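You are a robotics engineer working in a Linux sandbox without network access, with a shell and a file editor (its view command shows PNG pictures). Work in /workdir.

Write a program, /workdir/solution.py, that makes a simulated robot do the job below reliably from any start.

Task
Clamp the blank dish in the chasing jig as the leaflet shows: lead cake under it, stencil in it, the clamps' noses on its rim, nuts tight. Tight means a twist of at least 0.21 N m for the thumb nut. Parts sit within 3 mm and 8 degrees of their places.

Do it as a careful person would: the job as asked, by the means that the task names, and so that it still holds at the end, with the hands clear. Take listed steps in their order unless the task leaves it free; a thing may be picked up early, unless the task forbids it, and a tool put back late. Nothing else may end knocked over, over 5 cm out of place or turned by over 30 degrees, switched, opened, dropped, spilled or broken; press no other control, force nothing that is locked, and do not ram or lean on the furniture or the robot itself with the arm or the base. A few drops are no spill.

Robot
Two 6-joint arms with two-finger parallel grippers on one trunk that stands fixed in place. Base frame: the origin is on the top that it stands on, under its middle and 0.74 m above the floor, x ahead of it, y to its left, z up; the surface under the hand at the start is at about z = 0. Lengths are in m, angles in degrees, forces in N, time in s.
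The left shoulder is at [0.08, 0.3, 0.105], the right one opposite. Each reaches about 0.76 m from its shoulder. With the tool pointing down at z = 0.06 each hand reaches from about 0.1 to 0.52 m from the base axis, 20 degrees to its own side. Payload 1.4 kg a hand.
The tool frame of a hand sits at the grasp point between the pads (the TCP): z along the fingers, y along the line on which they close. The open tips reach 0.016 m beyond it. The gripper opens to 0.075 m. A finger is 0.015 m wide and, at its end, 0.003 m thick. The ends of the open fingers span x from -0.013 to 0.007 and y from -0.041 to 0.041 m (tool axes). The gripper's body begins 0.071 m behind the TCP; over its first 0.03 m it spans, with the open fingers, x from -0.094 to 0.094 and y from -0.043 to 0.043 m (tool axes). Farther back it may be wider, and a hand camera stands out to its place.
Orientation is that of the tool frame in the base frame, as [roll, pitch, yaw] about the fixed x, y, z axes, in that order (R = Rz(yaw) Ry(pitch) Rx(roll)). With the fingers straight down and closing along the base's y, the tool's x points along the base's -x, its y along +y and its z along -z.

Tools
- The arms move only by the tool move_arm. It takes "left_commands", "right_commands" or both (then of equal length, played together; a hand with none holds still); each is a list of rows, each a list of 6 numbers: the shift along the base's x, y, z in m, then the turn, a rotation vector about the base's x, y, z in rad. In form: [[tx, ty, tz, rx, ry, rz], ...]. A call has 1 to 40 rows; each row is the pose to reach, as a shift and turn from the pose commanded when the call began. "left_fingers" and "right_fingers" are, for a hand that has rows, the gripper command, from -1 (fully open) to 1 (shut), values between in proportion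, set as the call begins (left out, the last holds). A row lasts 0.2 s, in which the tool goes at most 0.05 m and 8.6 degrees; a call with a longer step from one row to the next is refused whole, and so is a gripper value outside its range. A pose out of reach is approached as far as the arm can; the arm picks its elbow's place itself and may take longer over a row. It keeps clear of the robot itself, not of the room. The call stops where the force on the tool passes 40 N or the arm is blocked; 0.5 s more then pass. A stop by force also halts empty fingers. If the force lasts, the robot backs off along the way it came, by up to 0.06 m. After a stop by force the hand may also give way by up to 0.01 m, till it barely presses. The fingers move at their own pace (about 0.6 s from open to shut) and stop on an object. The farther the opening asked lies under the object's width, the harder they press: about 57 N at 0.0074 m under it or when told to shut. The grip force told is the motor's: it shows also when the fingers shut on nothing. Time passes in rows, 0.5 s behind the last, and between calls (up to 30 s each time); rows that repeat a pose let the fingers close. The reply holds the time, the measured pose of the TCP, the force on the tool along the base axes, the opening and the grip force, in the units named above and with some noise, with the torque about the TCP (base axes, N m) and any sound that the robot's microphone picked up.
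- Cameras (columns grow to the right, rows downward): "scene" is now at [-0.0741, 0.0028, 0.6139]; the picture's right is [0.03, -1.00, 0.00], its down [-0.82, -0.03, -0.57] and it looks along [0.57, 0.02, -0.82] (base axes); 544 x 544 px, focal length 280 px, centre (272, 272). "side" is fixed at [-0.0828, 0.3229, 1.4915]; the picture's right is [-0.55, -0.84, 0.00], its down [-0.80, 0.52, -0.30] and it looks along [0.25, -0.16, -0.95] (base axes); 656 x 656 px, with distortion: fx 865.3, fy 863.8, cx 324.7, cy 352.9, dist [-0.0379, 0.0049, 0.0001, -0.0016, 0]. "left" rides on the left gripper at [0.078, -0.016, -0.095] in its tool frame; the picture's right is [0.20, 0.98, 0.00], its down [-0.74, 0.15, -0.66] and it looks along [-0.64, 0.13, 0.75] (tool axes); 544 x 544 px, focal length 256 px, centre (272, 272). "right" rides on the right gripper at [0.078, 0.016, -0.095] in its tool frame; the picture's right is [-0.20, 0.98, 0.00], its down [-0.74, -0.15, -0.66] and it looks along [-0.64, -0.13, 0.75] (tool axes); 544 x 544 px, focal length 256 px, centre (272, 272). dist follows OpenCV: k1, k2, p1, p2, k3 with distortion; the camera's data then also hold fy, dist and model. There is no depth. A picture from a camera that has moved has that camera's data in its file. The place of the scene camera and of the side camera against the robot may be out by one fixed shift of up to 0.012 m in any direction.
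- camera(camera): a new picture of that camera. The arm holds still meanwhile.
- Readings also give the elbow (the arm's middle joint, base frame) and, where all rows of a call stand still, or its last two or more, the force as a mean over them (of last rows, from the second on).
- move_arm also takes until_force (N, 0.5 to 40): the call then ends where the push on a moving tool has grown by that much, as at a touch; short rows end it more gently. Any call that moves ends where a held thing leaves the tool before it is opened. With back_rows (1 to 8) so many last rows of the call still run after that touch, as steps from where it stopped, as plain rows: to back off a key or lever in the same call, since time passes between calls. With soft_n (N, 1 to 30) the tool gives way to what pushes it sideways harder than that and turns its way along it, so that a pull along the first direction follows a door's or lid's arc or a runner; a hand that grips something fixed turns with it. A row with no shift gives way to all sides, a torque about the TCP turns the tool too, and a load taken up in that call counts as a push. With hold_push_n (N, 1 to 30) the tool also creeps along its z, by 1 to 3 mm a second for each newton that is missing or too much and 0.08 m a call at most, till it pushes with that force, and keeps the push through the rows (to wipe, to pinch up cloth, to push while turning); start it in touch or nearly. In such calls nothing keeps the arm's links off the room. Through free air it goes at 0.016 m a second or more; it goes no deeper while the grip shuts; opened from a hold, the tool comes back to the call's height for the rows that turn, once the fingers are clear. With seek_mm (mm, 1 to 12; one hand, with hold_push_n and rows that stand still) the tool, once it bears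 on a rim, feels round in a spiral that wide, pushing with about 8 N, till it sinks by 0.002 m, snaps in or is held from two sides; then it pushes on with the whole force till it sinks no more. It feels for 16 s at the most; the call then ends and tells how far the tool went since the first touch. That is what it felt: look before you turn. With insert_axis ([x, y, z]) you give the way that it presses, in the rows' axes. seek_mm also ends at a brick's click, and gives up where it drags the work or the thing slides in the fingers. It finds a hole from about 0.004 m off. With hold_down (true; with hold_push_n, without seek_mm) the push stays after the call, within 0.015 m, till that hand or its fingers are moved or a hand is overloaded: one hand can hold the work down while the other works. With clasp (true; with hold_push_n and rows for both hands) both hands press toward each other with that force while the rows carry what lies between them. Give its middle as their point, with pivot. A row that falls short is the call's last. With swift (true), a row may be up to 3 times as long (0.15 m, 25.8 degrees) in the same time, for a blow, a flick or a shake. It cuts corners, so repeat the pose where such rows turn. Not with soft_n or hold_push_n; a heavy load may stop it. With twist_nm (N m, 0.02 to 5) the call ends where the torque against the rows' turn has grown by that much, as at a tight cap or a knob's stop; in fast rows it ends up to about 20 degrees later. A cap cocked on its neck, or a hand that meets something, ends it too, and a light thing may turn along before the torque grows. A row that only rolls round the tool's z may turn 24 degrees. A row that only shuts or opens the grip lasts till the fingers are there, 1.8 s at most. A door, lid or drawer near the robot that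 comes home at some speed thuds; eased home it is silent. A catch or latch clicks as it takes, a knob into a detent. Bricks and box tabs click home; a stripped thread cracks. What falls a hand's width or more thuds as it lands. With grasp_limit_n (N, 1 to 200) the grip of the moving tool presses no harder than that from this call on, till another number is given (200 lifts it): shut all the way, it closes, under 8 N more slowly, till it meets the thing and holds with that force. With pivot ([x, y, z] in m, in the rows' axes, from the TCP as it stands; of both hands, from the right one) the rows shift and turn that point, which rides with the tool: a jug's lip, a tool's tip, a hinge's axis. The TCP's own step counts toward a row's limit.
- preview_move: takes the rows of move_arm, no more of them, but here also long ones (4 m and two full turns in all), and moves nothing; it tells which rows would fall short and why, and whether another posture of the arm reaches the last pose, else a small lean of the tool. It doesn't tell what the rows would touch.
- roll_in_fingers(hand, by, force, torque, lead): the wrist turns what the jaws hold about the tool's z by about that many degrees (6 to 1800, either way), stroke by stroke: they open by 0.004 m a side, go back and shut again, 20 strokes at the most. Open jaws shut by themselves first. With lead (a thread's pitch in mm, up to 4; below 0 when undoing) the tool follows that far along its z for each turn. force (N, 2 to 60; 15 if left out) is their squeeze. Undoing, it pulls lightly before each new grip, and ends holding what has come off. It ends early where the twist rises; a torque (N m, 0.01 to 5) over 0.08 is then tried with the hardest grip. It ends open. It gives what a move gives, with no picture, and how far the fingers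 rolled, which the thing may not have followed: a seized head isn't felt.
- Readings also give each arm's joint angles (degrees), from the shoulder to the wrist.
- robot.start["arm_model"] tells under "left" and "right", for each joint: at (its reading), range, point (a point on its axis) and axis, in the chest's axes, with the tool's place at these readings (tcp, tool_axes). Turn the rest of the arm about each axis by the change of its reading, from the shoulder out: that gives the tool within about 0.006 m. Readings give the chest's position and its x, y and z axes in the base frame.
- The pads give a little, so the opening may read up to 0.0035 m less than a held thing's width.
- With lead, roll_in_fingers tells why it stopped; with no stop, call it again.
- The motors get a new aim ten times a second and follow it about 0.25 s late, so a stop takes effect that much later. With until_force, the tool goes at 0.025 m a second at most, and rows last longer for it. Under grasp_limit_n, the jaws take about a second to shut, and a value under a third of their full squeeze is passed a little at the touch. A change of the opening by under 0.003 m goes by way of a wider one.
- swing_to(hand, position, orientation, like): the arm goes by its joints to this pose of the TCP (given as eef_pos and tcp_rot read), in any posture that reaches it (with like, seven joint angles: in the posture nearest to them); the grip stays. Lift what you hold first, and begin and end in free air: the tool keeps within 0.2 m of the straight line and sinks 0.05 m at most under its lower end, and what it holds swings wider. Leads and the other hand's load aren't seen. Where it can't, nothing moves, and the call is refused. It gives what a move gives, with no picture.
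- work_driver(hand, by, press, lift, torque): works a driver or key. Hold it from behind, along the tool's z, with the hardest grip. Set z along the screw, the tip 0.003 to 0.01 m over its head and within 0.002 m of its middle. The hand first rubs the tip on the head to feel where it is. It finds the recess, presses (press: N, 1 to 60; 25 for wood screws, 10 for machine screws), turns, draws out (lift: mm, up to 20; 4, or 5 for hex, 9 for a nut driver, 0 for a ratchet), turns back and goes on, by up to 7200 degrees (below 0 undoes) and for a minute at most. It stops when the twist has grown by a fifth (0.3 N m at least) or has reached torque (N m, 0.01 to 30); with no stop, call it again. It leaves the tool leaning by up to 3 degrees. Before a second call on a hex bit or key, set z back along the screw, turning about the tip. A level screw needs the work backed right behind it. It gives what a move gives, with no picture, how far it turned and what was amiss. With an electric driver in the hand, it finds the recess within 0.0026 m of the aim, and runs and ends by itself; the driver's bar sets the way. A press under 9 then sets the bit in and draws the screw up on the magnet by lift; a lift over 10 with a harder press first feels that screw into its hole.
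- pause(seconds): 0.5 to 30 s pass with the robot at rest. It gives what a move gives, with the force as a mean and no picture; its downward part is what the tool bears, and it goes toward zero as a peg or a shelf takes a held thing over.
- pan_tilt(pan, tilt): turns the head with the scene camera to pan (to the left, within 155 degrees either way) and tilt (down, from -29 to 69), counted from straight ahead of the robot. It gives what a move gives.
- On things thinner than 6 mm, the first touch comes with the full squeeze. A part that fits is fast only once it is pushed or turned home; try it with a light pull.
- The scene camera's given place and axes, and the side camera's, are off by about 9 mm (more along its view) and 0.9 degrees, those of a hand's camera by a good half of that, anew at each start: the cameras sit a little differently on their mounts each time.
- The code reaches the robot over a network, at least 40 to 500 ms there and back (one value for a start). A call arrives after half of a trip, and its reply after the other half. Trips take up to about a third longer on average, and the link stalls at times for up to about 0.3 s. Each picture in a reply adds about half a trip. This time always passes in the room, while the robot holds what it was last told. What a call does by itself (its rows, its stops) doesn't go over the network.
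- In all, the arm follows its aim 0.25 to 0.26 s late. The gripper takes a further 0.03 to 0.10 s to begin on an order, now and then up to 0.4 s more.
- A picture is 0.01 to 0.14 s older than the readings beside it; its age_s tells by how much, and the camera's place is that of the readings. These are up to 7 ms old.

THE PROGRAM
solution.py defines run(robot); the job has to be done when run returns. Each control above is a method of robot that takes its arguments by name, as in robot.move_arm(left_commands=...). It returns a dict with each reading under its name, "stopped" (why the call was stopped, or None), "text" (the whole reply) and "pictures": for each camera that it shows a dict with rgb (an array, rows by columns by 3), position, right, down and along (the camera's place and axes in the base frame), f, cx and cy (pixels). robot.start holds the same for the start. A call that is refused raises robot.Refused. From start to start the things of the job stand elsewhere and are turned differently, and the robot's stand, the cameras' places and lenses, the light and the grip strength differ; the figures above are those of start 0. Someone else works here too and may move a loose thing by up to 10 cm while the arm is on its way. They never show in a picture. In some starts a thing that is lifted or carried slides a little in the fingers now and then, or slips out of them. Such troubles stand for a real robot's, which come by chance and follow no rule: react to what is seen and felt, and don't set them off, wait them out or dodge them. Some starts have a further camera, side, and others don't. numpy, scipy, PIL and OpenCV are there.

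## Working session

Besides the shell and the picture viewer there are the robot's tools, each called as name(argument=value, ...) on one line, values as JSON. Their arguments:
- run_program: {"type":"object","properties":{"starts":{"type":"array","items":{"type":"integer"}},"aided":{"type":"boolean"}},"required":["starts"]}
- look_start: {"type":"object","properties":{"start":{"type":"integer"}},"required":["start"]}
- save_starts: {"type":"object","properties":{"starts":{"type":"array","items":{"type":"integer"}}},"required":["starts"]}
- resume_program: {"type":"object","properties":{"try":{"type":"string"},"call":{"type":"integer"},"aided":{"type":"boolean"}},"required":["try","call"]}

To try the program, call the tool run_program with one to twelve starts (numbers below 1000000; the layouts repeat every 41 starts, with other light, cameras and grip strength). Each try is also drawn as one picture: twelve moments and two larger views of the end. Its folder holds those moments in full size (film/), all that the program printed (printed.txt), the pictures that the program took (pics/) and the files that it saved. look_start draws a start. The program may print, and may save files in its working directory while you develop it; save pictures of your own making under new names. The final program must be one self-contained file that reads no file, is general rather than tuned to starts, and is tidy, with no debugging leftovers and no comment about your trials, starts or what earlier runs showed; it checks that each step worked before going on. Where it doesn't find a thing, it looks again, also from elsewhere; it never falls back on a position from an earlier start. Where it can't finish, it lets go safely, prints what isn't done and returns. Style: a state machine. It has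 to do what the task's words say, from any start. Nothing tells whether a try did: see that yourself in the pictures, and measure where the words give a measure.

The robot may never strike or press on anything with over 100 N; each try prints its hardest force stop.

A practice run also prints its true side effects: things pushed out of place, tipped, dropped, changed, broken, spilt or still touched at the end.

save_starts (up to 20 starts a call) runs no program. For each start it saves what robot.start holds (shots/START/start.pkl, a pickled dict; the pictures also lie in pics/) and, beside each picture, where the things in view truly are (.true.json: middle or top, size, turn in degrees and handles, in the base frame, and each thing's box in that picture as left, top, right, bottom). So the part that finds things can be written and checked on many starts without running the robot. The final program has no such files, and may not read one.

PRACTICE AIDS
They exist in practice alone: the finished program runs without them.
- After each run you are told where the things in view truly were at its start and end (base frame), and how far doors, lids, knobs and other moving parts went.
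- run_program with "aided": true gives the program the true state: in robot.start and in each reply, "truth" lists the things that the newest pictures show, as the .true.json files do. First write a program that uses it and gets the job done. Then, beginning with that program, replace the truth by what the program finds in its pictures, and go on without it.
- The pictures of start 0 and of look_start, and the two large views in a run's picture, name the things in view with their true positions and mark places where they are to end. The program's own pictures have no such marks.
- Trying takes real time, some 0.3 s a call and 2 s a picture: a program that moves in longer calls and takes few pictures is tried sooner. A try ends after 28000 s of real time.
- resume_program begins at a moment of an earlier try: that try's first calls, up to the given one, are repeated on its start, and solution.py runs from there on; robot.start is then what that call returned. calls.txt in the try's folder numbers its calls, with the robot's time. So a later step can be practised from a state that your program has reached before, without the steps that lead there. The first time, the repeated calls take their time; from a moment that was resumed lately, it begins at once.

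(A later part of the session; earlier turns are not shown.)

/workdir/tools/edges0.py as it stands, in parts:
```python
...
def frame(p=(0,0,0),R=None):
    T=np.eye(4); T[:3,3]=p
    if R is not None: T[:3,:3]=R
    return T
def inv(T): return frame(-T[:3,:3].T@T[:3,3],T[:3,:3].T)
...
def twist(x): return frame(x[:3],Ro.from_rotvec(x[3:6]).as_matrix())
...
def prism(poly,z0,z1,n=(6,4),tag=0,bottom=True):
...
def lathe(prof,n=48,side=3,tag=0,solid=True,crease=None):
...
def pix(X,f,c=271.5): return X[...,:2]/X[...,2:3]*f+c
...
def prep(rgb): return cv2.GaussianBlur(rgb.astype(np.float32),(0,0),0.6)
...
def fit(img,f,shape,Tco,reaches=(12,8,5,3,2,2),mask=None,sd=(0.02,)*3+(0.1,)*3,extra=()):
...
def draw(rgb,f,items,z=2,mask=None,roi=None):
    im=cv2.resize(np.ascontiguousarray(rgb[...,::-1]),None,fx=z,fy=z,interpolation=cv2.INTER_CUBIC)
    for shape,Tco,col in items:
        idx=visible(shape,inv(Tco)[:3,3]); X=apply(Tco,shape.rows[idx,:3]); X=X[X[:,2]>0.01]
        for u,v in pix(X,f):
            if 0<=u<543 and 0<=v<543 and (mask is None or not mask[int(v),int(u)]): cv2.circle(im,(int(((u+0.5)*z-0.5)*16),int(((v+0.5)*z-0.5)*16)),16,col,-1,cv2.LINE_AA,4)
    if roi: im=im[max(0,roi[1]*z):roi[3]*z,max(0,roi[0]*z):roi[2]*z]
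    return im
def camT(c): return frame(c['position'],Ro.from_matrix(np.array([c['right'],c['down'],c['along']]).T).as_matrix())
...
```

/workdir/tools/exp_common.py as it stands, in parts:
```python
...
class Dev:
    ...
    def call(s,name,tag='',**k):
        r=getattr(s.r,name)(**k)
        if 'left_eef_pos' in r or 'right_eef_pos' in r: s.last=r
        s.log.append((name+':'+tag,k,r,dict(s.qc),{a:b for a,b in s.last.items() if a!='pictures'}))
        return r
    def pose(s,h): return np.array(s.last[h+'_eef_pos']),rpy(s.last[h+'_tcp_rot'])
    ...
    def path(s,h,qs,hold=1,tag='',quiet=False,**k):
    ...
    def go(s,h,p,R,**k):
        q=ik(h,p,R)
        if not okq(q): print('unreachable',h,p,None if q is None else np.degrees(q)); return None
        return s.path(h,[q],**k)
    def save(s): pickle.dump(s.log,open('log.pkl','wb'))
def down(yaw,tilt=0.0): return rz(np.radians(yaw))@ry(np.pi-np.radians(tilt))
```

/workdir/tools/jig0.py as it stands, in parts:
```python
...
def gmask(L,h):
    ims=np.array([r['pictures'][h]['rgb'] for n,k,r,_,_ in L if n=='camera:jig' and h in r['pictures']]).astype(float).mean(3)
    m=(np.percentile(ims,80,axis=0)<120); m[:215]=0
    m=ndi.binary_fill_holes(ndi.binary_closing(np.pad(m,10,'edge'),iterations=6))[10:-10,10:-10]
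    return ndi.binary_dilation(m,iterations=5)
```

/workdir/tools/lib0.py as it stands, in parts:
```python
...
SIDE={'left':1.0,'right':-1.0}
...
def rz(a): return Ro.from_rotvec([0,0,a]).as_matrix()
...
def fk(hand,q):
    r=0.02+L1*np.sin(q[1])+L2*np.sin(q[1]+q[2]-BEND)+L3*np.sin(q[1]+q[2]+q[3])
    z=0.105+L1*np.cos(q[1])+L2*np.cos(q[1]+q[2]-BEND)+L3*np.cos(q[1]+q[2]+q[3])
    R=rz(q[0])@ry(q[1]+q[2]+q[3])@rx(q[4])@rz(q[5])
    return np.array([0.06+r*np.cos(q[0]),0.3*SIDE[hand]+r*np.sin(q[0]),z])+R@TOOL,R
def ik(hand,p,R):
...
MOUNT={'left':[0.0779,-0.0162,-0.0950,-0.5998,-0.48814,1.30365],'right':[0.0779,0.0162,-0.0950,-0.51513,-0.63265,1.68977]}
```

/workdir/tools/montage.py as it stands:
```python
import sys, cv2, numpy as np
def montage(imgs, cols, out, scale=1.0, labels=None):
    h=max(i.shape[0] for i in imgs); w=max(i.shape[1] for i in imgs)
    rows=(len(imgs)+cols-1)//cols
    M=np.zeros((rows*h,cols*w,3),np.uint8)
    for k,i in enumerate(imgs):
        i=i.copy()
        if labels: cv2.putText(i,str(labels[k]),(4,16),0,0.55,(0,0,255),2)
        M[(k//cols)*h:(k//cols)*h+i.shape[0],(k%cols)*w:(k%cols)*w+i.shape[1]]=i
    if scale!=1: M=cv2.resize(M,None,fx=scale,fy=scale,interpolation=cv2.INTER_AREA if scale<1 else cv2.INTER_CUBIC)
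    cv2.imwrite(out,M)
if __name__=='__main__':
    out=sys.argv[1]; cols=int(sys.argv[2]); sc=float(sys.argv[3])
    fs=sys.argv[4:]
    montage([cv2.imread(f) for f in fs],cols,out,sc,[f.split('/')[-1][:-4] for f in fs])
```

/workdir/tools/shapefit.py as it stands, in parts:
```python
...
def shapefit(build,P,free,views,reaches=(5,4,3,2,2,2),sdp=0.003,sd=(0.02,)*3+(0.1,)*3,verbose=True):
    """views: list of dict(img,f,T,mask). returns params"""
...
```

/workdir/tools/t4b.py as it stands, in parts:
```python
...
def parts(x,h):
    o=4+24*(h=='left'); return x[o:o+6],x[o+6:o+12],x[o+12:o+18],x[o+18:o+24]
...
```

```bash
cd /workdir; cat > tools/t8.py <<'E'
from jig0 import *
from shapefit import *
from t7 import fingers
from montage import montage
np.set_printoptions(precision=2,suppress=True,linewidth=200)
FP={k:v/1e3 for k,v in {'z0': 14.33, 'f0': 5.99, 'b0': -6.15, 't0': 2.81, 'i0': 0.0, 'z1': -12.3, 'f1': 6.01, 'b1': -29.03, 't1': 7.53, 'i1': 0.72, 'f2': 6.27, 'b2': -65.02, 't2': 23.91, 'i2': 3.56}.items()}
L=pickle.load(open('runs/006_start0/log.pkl','rb')); L5=pickle.load(open('runs/005_start0/log.pkl','rb')); M={h:gmask(L5,h) for h in SIDE}
OFF={'right':np.radians([3.3,0.,-0.1,-2.8,0.4,0]),'left':np.radians([2.0,0.5,-0.2,4.7,-3.85,0.2])}
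ME={'left':np.array([-3.74,3.13,-9.51,0.46,4.41,0.35])/1e3,'right':np.array([0.34,-1.83,-4.64,6.99,-0.89,-0.09])/1e3}
def truecam(h,c):
    Tt=camT(c)@inv(twist(np.array(MOUNT[h]))); return frame(*fk(h,ik(h,Tt[:3,3],Tt[:3,:3])+OFF[h]))@twist(np.array(MOUNT[h]))@twist(ME[h])
def clamp(p):
    s=prism([[p['n'],-p['nw']],[p['n'],p['nw']],[p['s'],p['w']],[p['h'],p['w']],[p['h'],-p['w']],[p['s'],-p['w']]],0,p['H'],n=([4,6,14,8,14,6],3))
    return s+lathe([[p['r']+0.001,p['H']],[p['r'],p['H']],[p['r'],p['H']-0.002]],20,0,1,False)
def nut(p): return lathe([[0,0],[p['R'],0],[p['R'],p['H']],[0,p['H']]],48,4)+lathe([[p['r']+0.001,p['H']],[p['r'],p['H']],[p['r'],p['H']-0.002]],20,0,1,False)
def cake(p): return lathe([[0,0],[p['R'],0],[p['R'],p['H']],[0,p['H']]],72,3)
def sten(p): return lathe([[0,0],[p['R'],0],[p['R'],p['t']],[0,p['t']]],90,0,crease=[0,0])+lathe([[p['k0'],p['t']],[p['k1'],p['H']],[0,p['H']]],24,8)
def dish(p): return lathe([[0,0],[p['R0'],0],[p['R'],p['H']],[0,p['H']]],90,4)+lathe([[p['ri']+0.001,p['H']],[p['ri'],p['H']],[p['rf'],p['f']],[0,p['f']]],90,0,1,False)
ims=[]
for nm,b,P,free,T in (('clamp',clamp,dict(n=0.023,nw=0.004,s=0.011,w=0.01,h=-0.028,H=0.012,r=0.005),['n','nw','s','w','h','r'],frame([0.383,-0.239,0],rz(np.radians(264)))),
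    ('nut',nut,dict(R=0.014,H=0.015,r=0.004),['R','r'],frame([0.226,-0.182,0])),
    ('cake',cake,dict(R=0.028,H=0.014),['H'],frame([0.123,0.148,0])),
    ('sten',sten,dict(R=0.0605,t=0.001,k0=0.008,k1=0.009,H=0.036),['k0','k1','H'],frame([0.441,0.428,0])),
    ('dish',dish,dict(R=0.07,R0=0.064,H=0.031,ri=0.067,rf=0.062,f=0.003),['R0','H','ri','rf','f'],frame([0.324,0.293,0]))):
    V=[]; S=b(P)
    for i,(n,k,r,qc,la) in enumerate(L):
        if n!='camera:'+nm: continue
        h=k['camera']; c=r['pictures'][h]; img=prep(c['rgb']); Tc=truecam(h,c); sd=(0.01,0.01,0.001,0.004,0.004,0.1 if nm=='clamp' else 0.001)
        best=max((fit(img,256.5,S,inv(Tc)@T@frame([dx,dy,0]),(6,4,3,2),M[h],sd) for dx in np.arange(-2,3)*0.003 for dy in np.arange(-2,3)*0.003),key=lambda a:a[1])
        V.append(dict(img=img,f=256.5,T=best[0],mask=M[h],i=i,h=h,Tc=Tc,sd=sd,rgb=c['rgb']))
    P=shapefit(b,P,free,V,(4,3,3,2,2,2),verbose=False); print(nm,{k:round(float(P[k])*1e3,1) for k in P})
    for v in V: print('   ',v['i'],round(v['q'],2),(v['Tc']@v['T'])[:3,3]*1e3,np.degrees(Ro.from_matrix((v['Tc']@v['T'])[:3,:3]).as_euler('xyz')))
    for v in (V[2],V[-2]):
        u=pix(v['T'][:3,3],256.5).astype(int); s,z=dict(clamp=(66,3),nut=(50,4),cake=(66,3),sten=(100,2),dish=(100,2))[nm]
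        ims.append(draw(v['rgb'],256.5,[(b(P),v['T'],(0,255,0))],z,v['mask'],(u[0]-s,u[1]-s+10,u[0]+s,u[1]+s+10)))
montage(ims,4,'v/a.png')
E
time python3 tools/t8.py
```

```text
clamp {'n': 23.2, 'nw': 4.9, 's': 11.3, 'w': 9.7, 'h': -27.3, 'H': 12.0, 'r': 5.3}
    37 0.42 [ 391.13 -238.49   -1.09] [  0.17   0.04 -89.32]
    39 0.42 [ 391.33 -238.81   -1.48] [  0.12   0.04 -90.64]
    41 0.37 [ 392.75 -239.61   -2.9 ] [  0.08  -0.04 -90.44]
    43 0.4 [ 390.79 -237.6     0.52] [  0.04   0.06 -90.66]
    45 0.38 [ 391.3  -240.37   -0.55] [  0.09  -0.18 -92.67]
    47 0.3 [ 390.91 -235.95   -2.58] [  0.11  -0.05 -95.49]
    49 0.24 [ 388.2  -243.13   -1.  ] [   0.01    0.16 -101.92]
    51 0.39 [ 390.89 -242.96   -0.77] [ -0.12   0.05 -92.07]
    53 0.43 [ 390.44 -239.01   -0.67] [ -0.04  -0.02 -90.43]
    55 0.43 [ 391.14 -237.61   -1.48] [  0.01   0.02 -90.77]
nut {'R': 13.7, 'H': 15.0, 'r': 4.3}
    59 0.76 [ 235.35 -171.25   -5.19] [-0.09  0.24 -0.  ]
    61 0.75 [ 234.47 -171.92   -3.65] [-0.03  0.05 -0.  ]
    63 0.74 [ 235.84 -170.29   -4.65] [-0.36  0.5  -0.  ]
    65 0.72 [ 233.26 -171.53   -3.07] [-0.02  0.29 -0.  ]
    67 0.81 [ 232.9  -173.34   -5.4 ] [-0.22  0.49 -0.  ]
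    69 0.75 [ 232.56 -173.18   -3.39] [-0.13 -0.08  0.  ]
cake {'R': 28.0, 'H': 14.5}
    110 0.83 [112.38 149.62   2.42] [0.36 0.55 0.  ]
    112 0.33 [114.61 146.82   1.69] [ 0.07 -0.09 -0.  ]
    114 0.84 [113.82 148.77   3.67] [0.39 0.54 0.  ]
    116 0.91 [112.33 153.9    0.16] [ 0.24 -0.48 -0.  ]
    118 0.27 [114.32 151.45   0.58] [-0.03 -0.01 -0.  ]
    120 0.33 [115.66 152.27   0.13] [-0.27  0.09  0.  ]
sten {'R': 60.5, 't': 1.0, 'k0': 8.0, 'k1': 8.8, 'H': 34.8}
    74 0.18 [438.1  421.64   0.68] [-0.   -0.01  0.  ]
    76 0.18 [436.63 431.49  -0.02] [0.05 0.03 0.  ]
    78 0.17 [441.37 433.62  -0.35] [-0.05  0.08 -0.  ]
    80 0.19 [436.33 434.67   0.73] [ 0.05 -0.13 -0.  ]
    82 0.21 [435.8  421.15   0.91] [0.  0.1 0. ]
    84 0.24 [435.02 421.92  -0.23] [0.03 0.12 0.  ]
    86 0.19 [446.7  435.54   0.53] [0.1  0.03 0.  ]
    88 0.17 [438.27 419.69   0.41] [-0.13  0.   -0.  ]
    90 0.16 [440.11 425.55   1.51] [-0.04  0.08  0.  ]
    92 0.18 [438.1  429.18  -0.02] [-0.04  0.08 -0.  ]
dish {'R': 70.0, 'R0': 64.1, 'H': 30.4, 'ri': 67.0, 'rf': 62.0, 'f': 3.0}
    96 0.14 [318.92 302.06  -1.23] [-0.02 -0.06 -0.  ]
    98 0.14 [317.54 302.65  -2.02] [ 0.02 -0.01 -0.  ]
    100 0.15 [330.82 301.57  -2.03] [ 0.06  0.04 -0.  ]
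    102 0.14 [316.67 292.72  -1.56] [-0.06 -0.11  0.  ]
    104 0.13 [323.56 300.46  -1.78] [ 0.04 -0.05 -0.  ]
    106 0.13 [316.76 297.08  -1.37] [-0.04  0.07 -0.  ]
real	0m7.815s
user	0m7.601s
sys	0m0.368s
```

View /workdir/v/a.png

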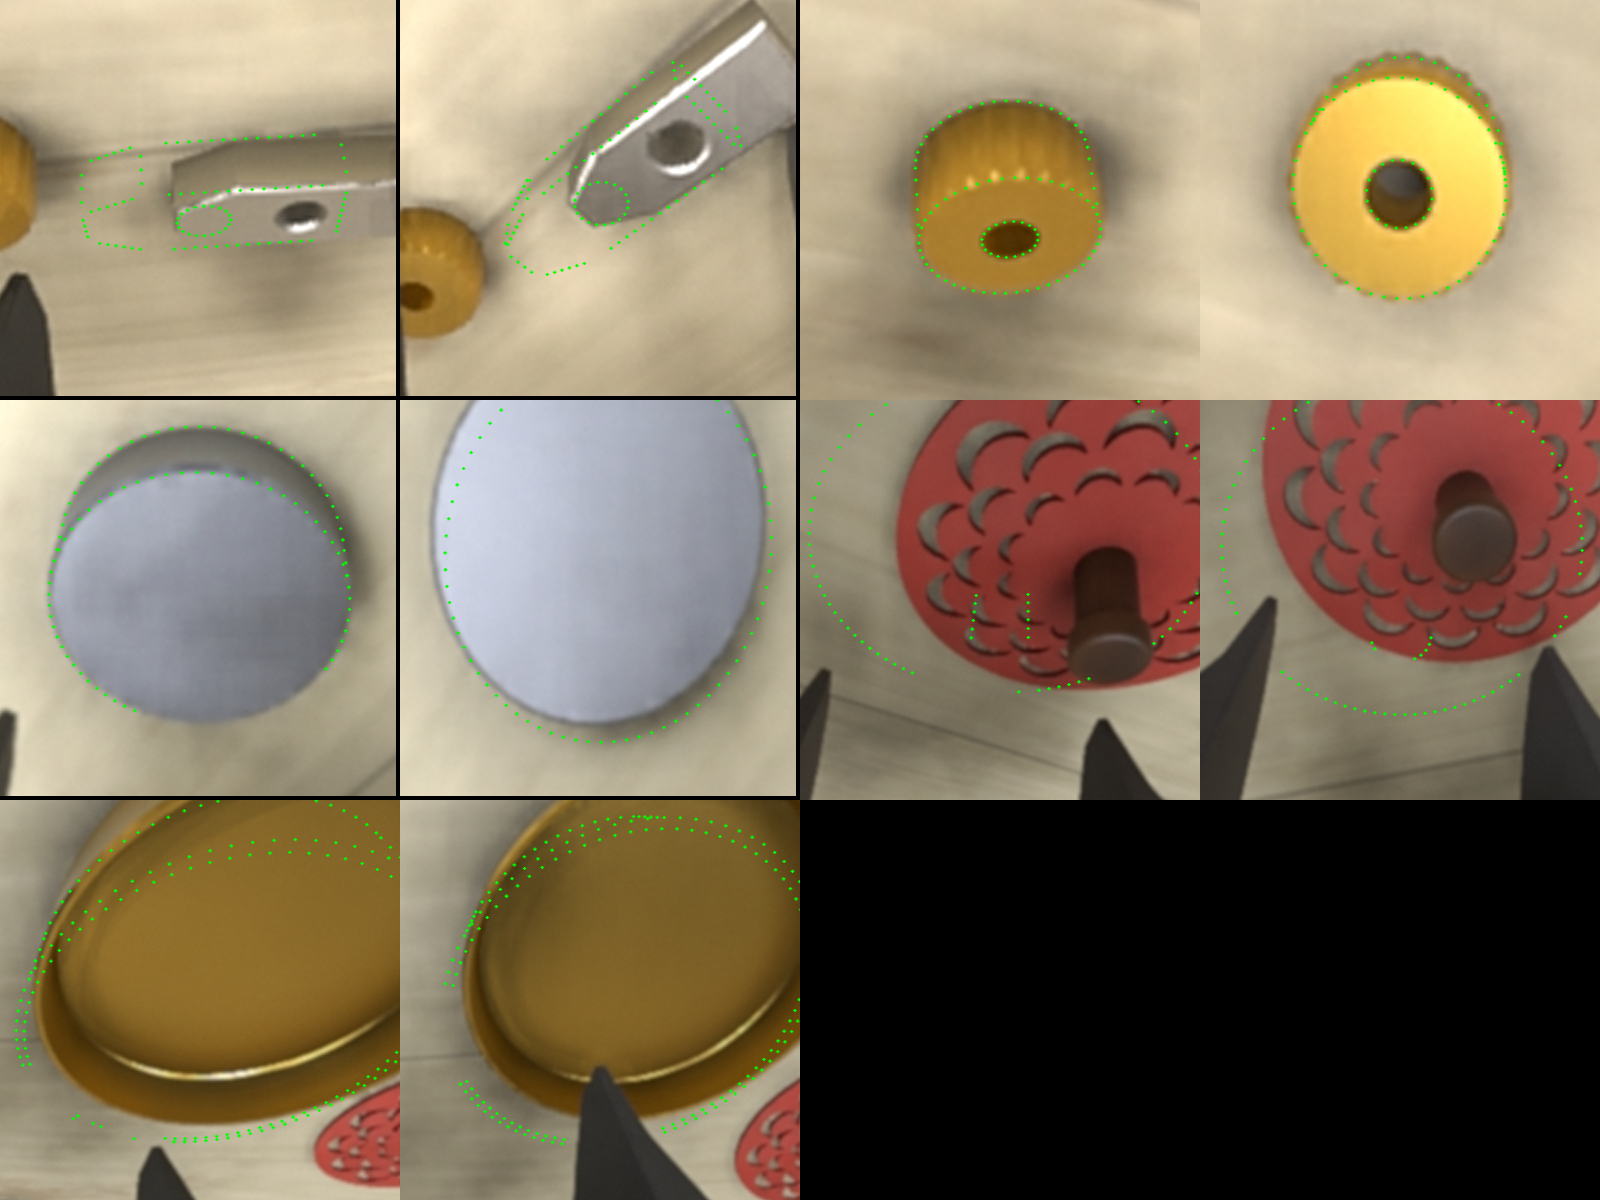

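```bash
cd /workdir; python3 - <<'E'
s=open('tools/t8.py').read()
s=s.replace("best=max((fit(img,256.5,S,inv(Tc)@T@frame([dx,dy,0]),(6,4,3,2),M[h],sd) for dx in np.arange(-2,3)*0.003 for dy in np.arange(-2,3)*0.003),key=lambda a:a[1])",
"T1=(V[-1]['Tc']@V[-1]['T']) if V else T; gr=np.arange(-1,2)*0.003 if V else np.arange(-6,7)*0.004\n        best=max((fit(img,256.5,S,inv(Tc)@frame(T1[:3,3]*[1,1,0]+[dx,dy,0],T[:3,:3]),(7,4,3,2),M[h],sd) for dx in gr for dy in gr),key=lambda a:a[1])")
s=s.replace("ims=[]\n","ims=[];OUT=[]\n").replace("    for v in (V[2],V[-2]):","    OUT+=[dict(nm=nm,i=v['i'],h=v['h'],T=v['T'],q=v['q'],P=P) for v in V]\n    for v in (V[2],V[-2]):")
s=s.replace("lathe([[p['k0'],p['t']],[p['k1'],p['H']],[0,p['H']]],24,8)","lathe([[p['k0'],p['t']],[p['k0'],p['kh']]],24,8)+lathe([[0,p['kh']],[p['k1'],p['kh']],[p['k1'],p['H']],[0,p['H']]],24,3)").replace("k1=0.009,H=0.036),['k0','k1','H']","k1=0.009,H=0.036,kh=0.028),['k0','k1','H','kh']")
s=s.replace("for v in V: print('   ',v['i']","for v in V[::3]: print('   ',v['i']")
s+="pickle.dump(OUT,open('v/parts.pkl','wb'))\n"
open('tools/t8.py','w').write(s)
E
time python3 tools/t8.py
```

```text
clamp {'n': 24.8, 'nw': 3.9, 's': 12.8, 'w': 9.9, 'h': -25.8, 'H': 12.0, 'r': 5.1}
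    37 0.77 [ 391.77 -220.07   -2.05] [  0.31   0.02 -91.19]
    43 0.81 [ 392.16 -218.83   -1.54] [  0.1   -0.03 -91.56]
    49 0.75 [ 392.78 -217.07   -4.15] [ -0.09   0.03 -91.99]
    55 0.89 [ 391.47 -220.14   -4.89] [ -0.07   0.18 -92.52]
nut {'R': 13.7, 'H': 15.0, 'r': 4.3}
    59 0.79 [ 235.4  -171.23   -5.3 ] [-0.14  0.35 -0.  ]
    65 0.71 [ 233.26 -171.52   -3.1 ] [-0.03  0.33  0.  ]
cake {'R': 28.0, 'H': 14.9}
    110 0.82 [112.31 149.54   2.04] [0.45 0.55 0.  ]
    116 0.9 [112.34 153.9   -0.25] [ 0.24 -0.49 -0.  ]
sten {'R': 60.5, 't': 1.0, 'k0': 8.7, 'k1': 10.2, 'H': 34.4, 'kh': 34.3}
    74 0.93 [414.06 452.45   3.39] [0.57 0.42 0.  ]
    80 0.91 [414.28 452.91   3.  ] [0.63 0.29 0.  ]
    86 0.8 [413.95 454.79   3.23] [0.54 0.31 0.  ]
    92 0.83 [415.6  451.21   4.96] [0.51 0.33 0.  ]
dish {'R': 70.0, 'R0': 63.2, 'H': 31.1, 'ri': 67.5, 'rf': 62.0, 'f': 3.0}
    96 0.55 [304.8  308.7    1.72] [ 0.52 -0.31 -0.  ]
    102 0.57 [304.8  310.99   1.28] [0.33 0.4  0.  ]
real	0m10.466s
user	0m10.252s
sys	0m0.416s
```

View /workdir/v/a.png

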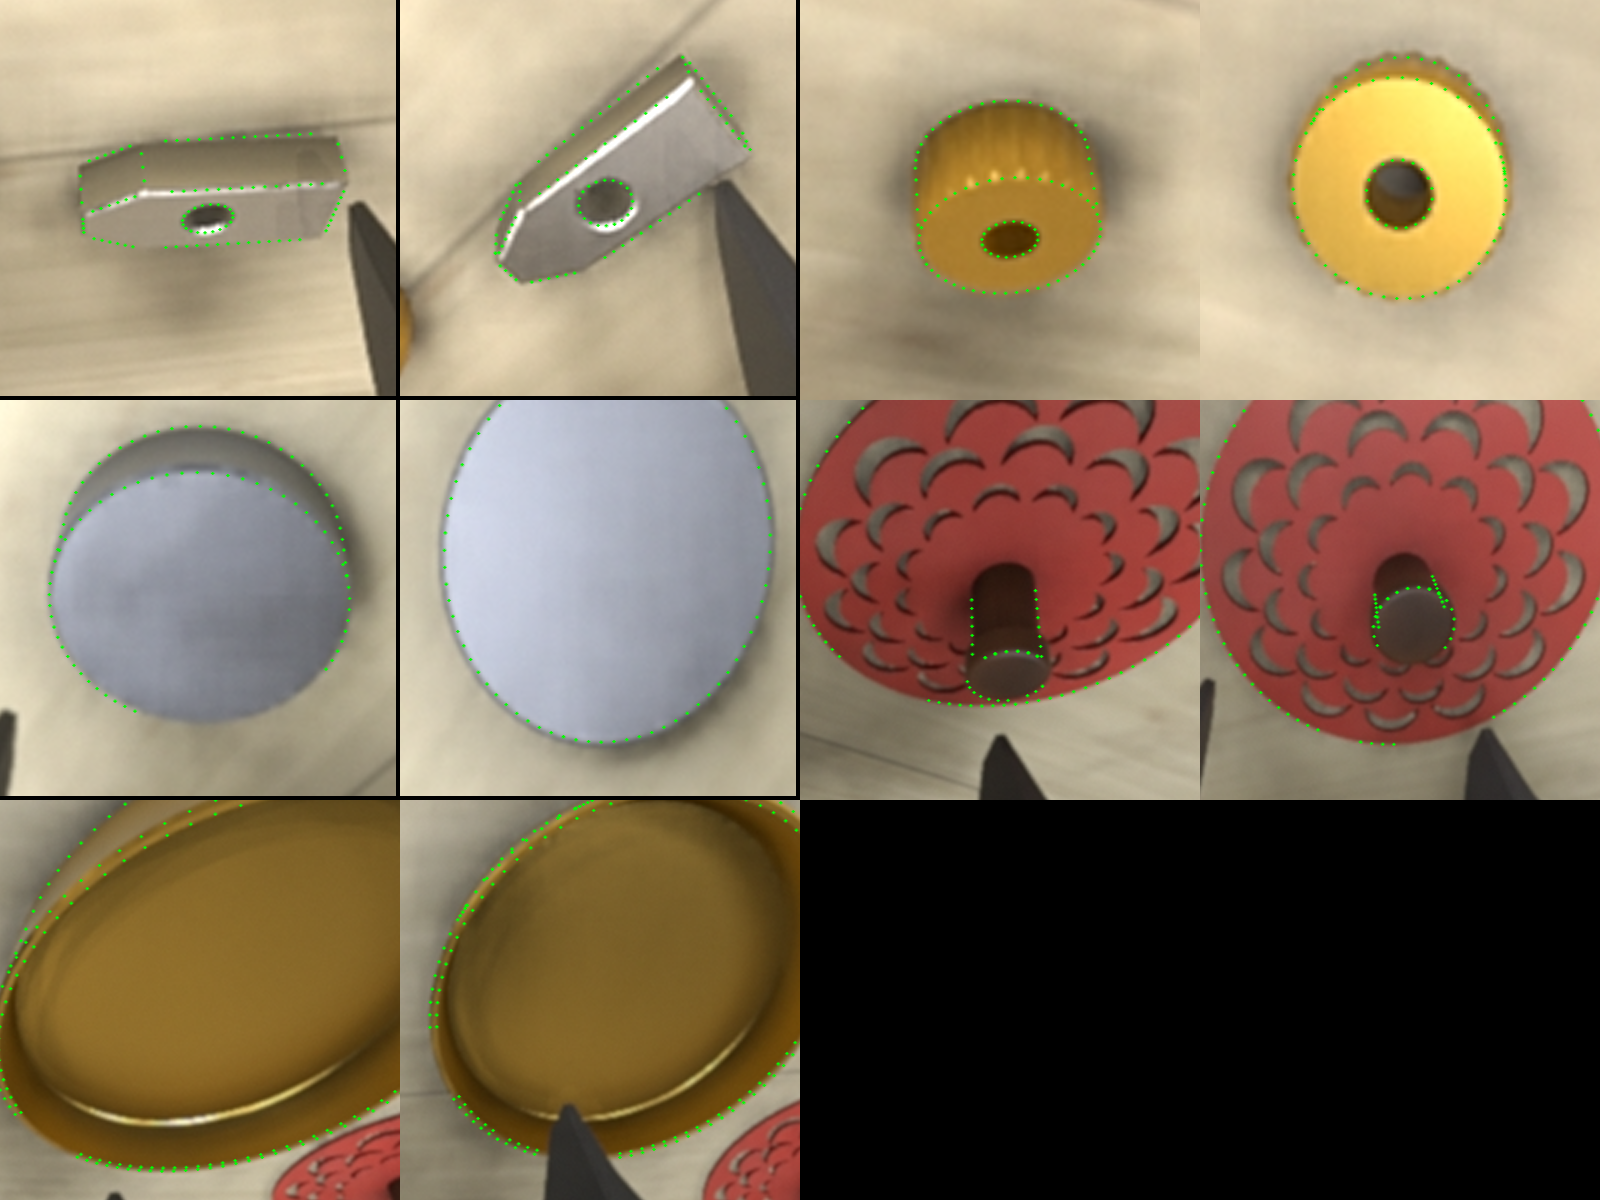

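```bash
cd /workdir; cat > tools/e4.py <<'E'
def run(robot):
    d=Dev(robot); h='right'
    try:
        d.go(h,[0.33,-0.42,0.09],down(-20),hold=3,quiet=True)
        q0=d.qc[h].copy(); sg=np.array([1,1,-1,-1,1,1.]); wid=np.radians([0.37,1.3,0.9,1.0,0.6,0.6])
        for dr in (1,-1):
            base=d.q(h)+dr*sg*wid; qs=d.q(h); out=[]
            for k in range(16):
                d.path(h,[base+dr*sg*np.radians(0.1*k)],hold=1,quiet=True); out.append(np.degrees(d.q(h)-qs)*sg*dr)
            print('dir',dr); print(np.array(out).T); print('lag',np.degrees(d.qc[h]-d.q(h)))
        d.path(h,[d.qc[h]],hold=3,right_fingers=1,quiet=True)
        for z in (0.04,0.02,0.015,0.01,0.005,0,-0.005,-0.01,-0.02,-0.005,0.01,0.04):
            d.go(h,[0.33,-0.42,z],down(-20),hold=2,tag='z%.3f'%z)
        r=d.go(h,[0.33,-0.42,-0.01],down(-20),hold=0,tag='until',until_force=5); print(r['text'][-700:])
        pm=d.pose(h)[0]; print('at',pm*1e3)
        r=d.call('move_arm',right_commands=[[0,0,0.04,0,0,0]]*3); print('rose',(d.pose(h)[0]-pm)*1e3)
        q=ik(h,np.array([0.33,-0.42,0.06]),down(-20))
        r=d.call('swing_to',hand=h,position=[0.33,-0.42,0.06],orientation=[float(a) for a in Ro.from_matrix(down(-20)).as_euler('xyz',degrees=True)],like=r['right_joint angles']); d.qc[h]=q
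        print('swing',r['t'],np.degrees(q-d.q(h)),r['text'][-300:])
        for s in (1,-1,1):
            d.path(h,[q+s*np.radians([3,3,-3,-3,3,3])],quiet=True); d.path(h,[q],hold=2)
    finally: d.save()
E
cat tools/lib0.py tools/exp_common.py tools/e4.py > solution.py
```

```text
(no output)
```

run_program(starts=[0])

```text
start 0: the program ran to its end; ended at 77 s after 55 calls; force stops 0; side effects: none; picture: runs/007_start0/film.png
truly, at the start (base frame, m): lead cake middle [0.123, 0.148, 0.007], turned -20.0 degrees; blank dish middle [0.301, 0.239, 0.016], turned -6.0 degrees; scale stencil middle [0.441, 0.428, 0.018], turned 103.0 degrees; strap clamp middle [0.436, -0.465, 0.006], turned 40.0 degrees; strap clamp middle [0.478, -0.076, 0.006], turned -109.0 degrees; strap clamp middle [0.383, -0.237, 0.006], turned 84.0 degrees; thumb nut middle [0.226, -0.182, 0.008], turned -37.0 degrees; thumb nut middle [0.153, -0.165, 0.008], turned -178.0 degrees; thumb nut middle [0.367, -0.3, 0.008], turned 92.0 degrees; jig leaflet middle [0.642, -0.009, 0.133], turned -89.0 degrees
truly, at the end (base frame, m): lead cake middle [0.123, 0.148, 0.007], turned -20.0 degrees; blank dish middle [0.301, 0.239, 0.016], turned -6.0 degrees; scale stencil middle [0.441, 0.428, 0.018], turned 103.0 degrees; strap clamp middle [0.436, -0.465, 0.006], turned 40.0 degrees; strap clamp middle [0.478, -0.076, 0.006], turned -109.0 degrees; strap clamp middle [0.383, -0.237, 0.006], turned 84.0 degrees; thumb nut middle [0.226, -0.182, 0.008], turned -37.0 degrees; thumb nut middle [0.153, -0.165, 0.008], turned -178.0 degrees; thumb nut middle [0.367, -0.3, 0.008], turned 92.0 degrees; jig leaflet middle [0.642, -0.009, 0.133], turned -89.0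 degrees
 [0.04, 0.01, 0.03] w 0.0003 38.7 stop None 
z-0.020 right t 58.4 err mm [ 2.  -1.5 36. ] dq [ 0.12  4.3   3.34 -6.24  0.09  0.32] F [2.0, -1.4, 22.6] T [0.05, -0.05, 0.02] w 0.0003 38.4 stop None 
z-0.005 right t 59.9 err mm [ 2.  -1.4 21.3] dq [ 0.1   2.75  1.77 -3.12  0.09  0.3 ] F [0.7, -0.6, 13.9] T [-0.03, -0.17, 0.05] w 0.0003 39.0 stop None 
z0.010 right t 61.4 err mm [ 2.  -1.2  6.7] dq [0.07 1.38 0.01 0.   0.09 0.27] F [-3.0, 0.1, 4.4] T [0.03, -0.15, 0.04] w 0.0003 38.8 stop None 
z0.040 right t 62.8 err mm [-4.6  1.9 -9. ] dq [ 0.05 -0.8  -1.34  0.83  0.12  0.25] F [-0.8, -0.4, -3.4] T [0.01, -0.09, 0.06] w 0.0003 38.5 stop None 
until right t 65.5 err mm [ 1.9 -1.1 27. ] dq [ 0.05  2.91  2.89 -4.9   0.06  0.24] F [-1.7, 0.5, -0.1] T [-0.03, -0.13, -0.01] w 0.0003 38.7 stop stopped in row 2 (right hand): the force on the tool changed by as much as was asked; the commanded pose now lies on the row's line, as far along as the tool got 
t_elbow: [0.1924, 0.2977, 0.3432]
right_eef_pos: [0.3319, -0.4211, 0.017]
right_tcp_rot: [180.0, 0.9, 160.2]
right_contact_force: [-1.7, 0.5, -0.1]
right_torque: [-0.03, -0.13, -0.01]
right_gripper_width: 0.0003
right_finger_force: 38.7
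right_joint angles: [-23.5, 18.8, 0.0, 107.6, 52.7, 90.0, -3.7]
right_elbow: [0.1575, -0.3417, 0.3553]
right joints allow a turn about the tool's z of: [120.0, -120.0]
chest position: [0.0001, -0.0001, 0.1051]
chest axes: [[1.0, 0.0, 0.0], [0.0, 1.0, 0.0], [0.0, 0.0, 1.0]]
head pan, tilt: [1.9, 55.2]
stopped in row 2 (right hand): the force on the tool changed by as much as was asked; the commanded pose now lies on the row's line, as far along as the tool got
at [ 331.9 -421.1   17. ]
rose [-2.5  1.6 29.2]
swing 68.1 [ 0.04 -1.41 -1.09  0.68  0.09  0.14] -0.04, 0.02]
right_gripper_width: 0.0003
right_finger_force: 38.9
right_joint angles: [-23.5, 17.7, 0.0, 101.9, 62.2, 89.9, -3.6]
right_elbow: [0.15, -0.3409, 0.3569]
chest position: [0.0001, -0.0001, 0.1051]
chest axes: [[1.0, 0.0, 0.0], [0.0, 1.0, 0.0], [0.0, 0.0, 1.0]]
head pan, tilt: [1.9, 55.2]
 right t 70.8 err mm [ 3.8 -3.6 -6. ] dq [ 0.12 -1.42  0.45  0.9  -0.5  -0.38] F [7.1, -1.9, -0.5] T [-0.14, -0.03, -0.12] w 0.0003 38.4 stop None 
 right t 73.6 err mm [-6.5  2.6 -0.1] dq [ 0.27  0.89 -1.28 -0.24  0.56  0.57] F [-8.0, 1.9, -1.5] T [0.11, 0.03, 0.06] w 0.0003 38.7 stop None 
 right t 76.3 err mm [ 5.8 -2.4 -6.2] dq [-0.25 -2.09  1.21  0.4  -0.62 -0.75] F [6.7, -1.7, -0.7] T [-0.12, -0.02, -0.06] w 0.0003 38.6 stop None
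```

```bash
cd /workdir; head -34 runs/007_start0/printed.txt | cut -c1-170
```

```text
dir 1
[[ 0.03  0.05  0.03  0.25  0.27  0.47  0.69  0.7   0.67  0.96  0.96  0.97  1.05  1.27  1.27  1.28]
 [ 0.27  0.49  0.47  0.56  0.75  0.94  0.95  0.94  1.03  1.24  1.28  1.44  1.5   1.55  1.6   1.63]
 [ 0.16  0.29  0.28  0.4   0.56  0.65  0.63  0.65  0.78  1.02  1.13  1.11  1.23  1.2   1.26  1.34]
 [ 0.21  0.2   0.7   0.67  0.6   0.61  0.85  0.93  0.88  1.05  1.19  1.27  1.41  1.8   1.78  1.74]
 [ 0.09  0.1   0.17  0.17  0.18  0.47  0.66  0.66  0.66  0.75  0.74  0.74  0.93  1.22  1.22  1.22]
 [ 0.03  0.05 -0.07  0.05  0.07  0.57  0.69  0.7   0.67  0.86  0.86  0.87  1.25  1.27  1.27  1.28]]
lag [ 0.59  1.17 -1.06 -0.76  0.88  0.82]
dir -1
[[0.22 0.23 0.27 0.28 0.39 0.45 0.51 0.54 0.95 0.94 0.95 1.05 1.16 1.17 1.26 1.5 ]
 [0.2  0.27 0.19 0.46 0.51 0.53 0.52 0.9  0.97 1.   1.23 1.24 1.26 1.31 1.63 1.61]
 [0.18 0.33 0.19 0.57 0.64 0.66 0.64 1.04 1.1  1.14 1.42 1.56 1.54 1.55 1.89 1.85]
 [0.73 0.65 0.81 0.7  1.18 1.18 1.2  1.17 1.3  1.29 1.24 1.52 1.56 1.61 1.69 2.22]
 [0.28 0.27 0.27 0.27 0.54 0.54 0.54 0.54 1.03 1.03 1.03 1.2  1.2  1.2  1.29 1.46]
 [0.02 0.13 0.16 0.28 0.59 0.65 0.61 0.64 0.85 0.84 0.95 1.34 1.35 1.27 1.35 1.5 ]]
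lag [-0.37 -1.19  0.55  0.28 -0.64 -0.6 ]
z0.040 right t 46.6 err mm [ 1.3 -1.2  5.1] dq [ 0.16  0.62  0.52 -0.44  0.15  0.26] F [-0.1, 0.3, 3.1] T [0.02, 0.08, -0.01] w 0.0003 39.2 stop None 
z0.020 right t 48.1 err mm [ 0.3 -0.5  6.4] dq [ 0.12  1.22  0.07 -0.4   0.16  0.22] F [0.2, -0.4, 2.7] T [0.08, 0.07, 0.03] w 0.0003 38.8 stop None 
z0.015 right t 49.5 err mm [ 1.4 -1.1  7.1] dq [ 0.13  1.23  0.26 -0.4   0.17  0.33] F [0.1, -0.2, 3.6] T [0.09, 0.08, 0.03] w 0.0003 38.5 stop None 
z0.010 right t 51.0 err mm [ 2.1 -1.3  7. ] dq [ 0.12  1.1   0.41 -0.43  0.17  0.32] F [-0.5, -0.9, 4.2] T [0.02, 0.03, 0.01] w 0.0003 38.4 stop None 
z0.005 right t 52.5 err mm [ 2.1 -1.4 11.8] dq [ 0.13  1.53  1.01 -1.46  0.17  0.33] F [1.4, -0.6, 7.6] T [0.07, 0.03, 0.02] w 0.0003 38.4 stop None 
z0.000 right t 54.0 err mm [ 2.1 -1.4 16.7] dq [ 0.13  2.    1.6  -2.5   0.17  0.33] F [1.2, -1.7, 10.9] T [0.05, 0.02, 0.05] w 0.0003 39.0 stop None 
z-0.005 right t 55.5 err mm [ 2.1 -1.5 21.6] dq [ 0.15  2.47  2.17 -3.55  0.17  0.35] F [1.3, -2.1, 13.8] T [0.04, -0.02, 0.03] w 0.0003 38.3 stop None 
z-0.010 right t 56.9 err mm [ 2.1 -1.4 26.2] dq [ 0.08  2.96  2.65 -4.52  0.07  0.28] F [2.1, -2.1, 17.9] T [0.04, 0.01, 0.03] w 0.0003 38.7 stop None 
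z-0.020 right t 58.4 err mm [ 2.  -1.5 36. ] dq [ 0.12  4.3   3.34 -6.24  0.09  0.32] F [2.0, -1.4, 22.6] T [0.05, -0.05, 0.02] w 0.0003 38.4 stop None 
z-0.005 right t 59.9 err mm [ 2.  -1.4 21.3] dq [ 0.1   2.75  1.77 -3.12  0.09  0.3 ] F [0.7, -0.6, 13.9] T [-0.03, -0.17, 0.05] w 0.0003 39.0 stop None 
z0.010 right t 61.4 err mm [ 2.  -1.2  6.7] dq [0.07 1.38 0.01 0.   0.09 0.27] F [-3.0, 0.1, 4.4] T [0.03, -0.15, 0.04] w 0.0003 38.8 stop None 
z0.040 right t 62.8 err mm [-4.6  1.9 -9. ] dq [ 0.05 -0.8  -1.34  0.83  0.12  0.25] F [-0.8, -0.4, -3.4] T [0.01, -0.09, 0.06] w 0.0003 38.5 stop None 
until right t 65.5 err mm [ 1.9 -1.1 27. ] dq [ 0.05  2.91  2.89 -4.9   0.06  0.24] F [-1.7, 0.5, -0.1] T [-0.03, -0.13, -0.01] w 0.0003 38.7 stop stopped in row 2 (right
t_elbow: [0.1924, 0.2977, 0.3432]
right_eef_pos: [0.3319, -0.4211, 0.017]
right_tcp_rot: [180.0, 0.9, 160.2]
right_contact_force: [-1.7, 0.5, -0.1]
right_torque: [-0.03, -0.13, -0.01]
```

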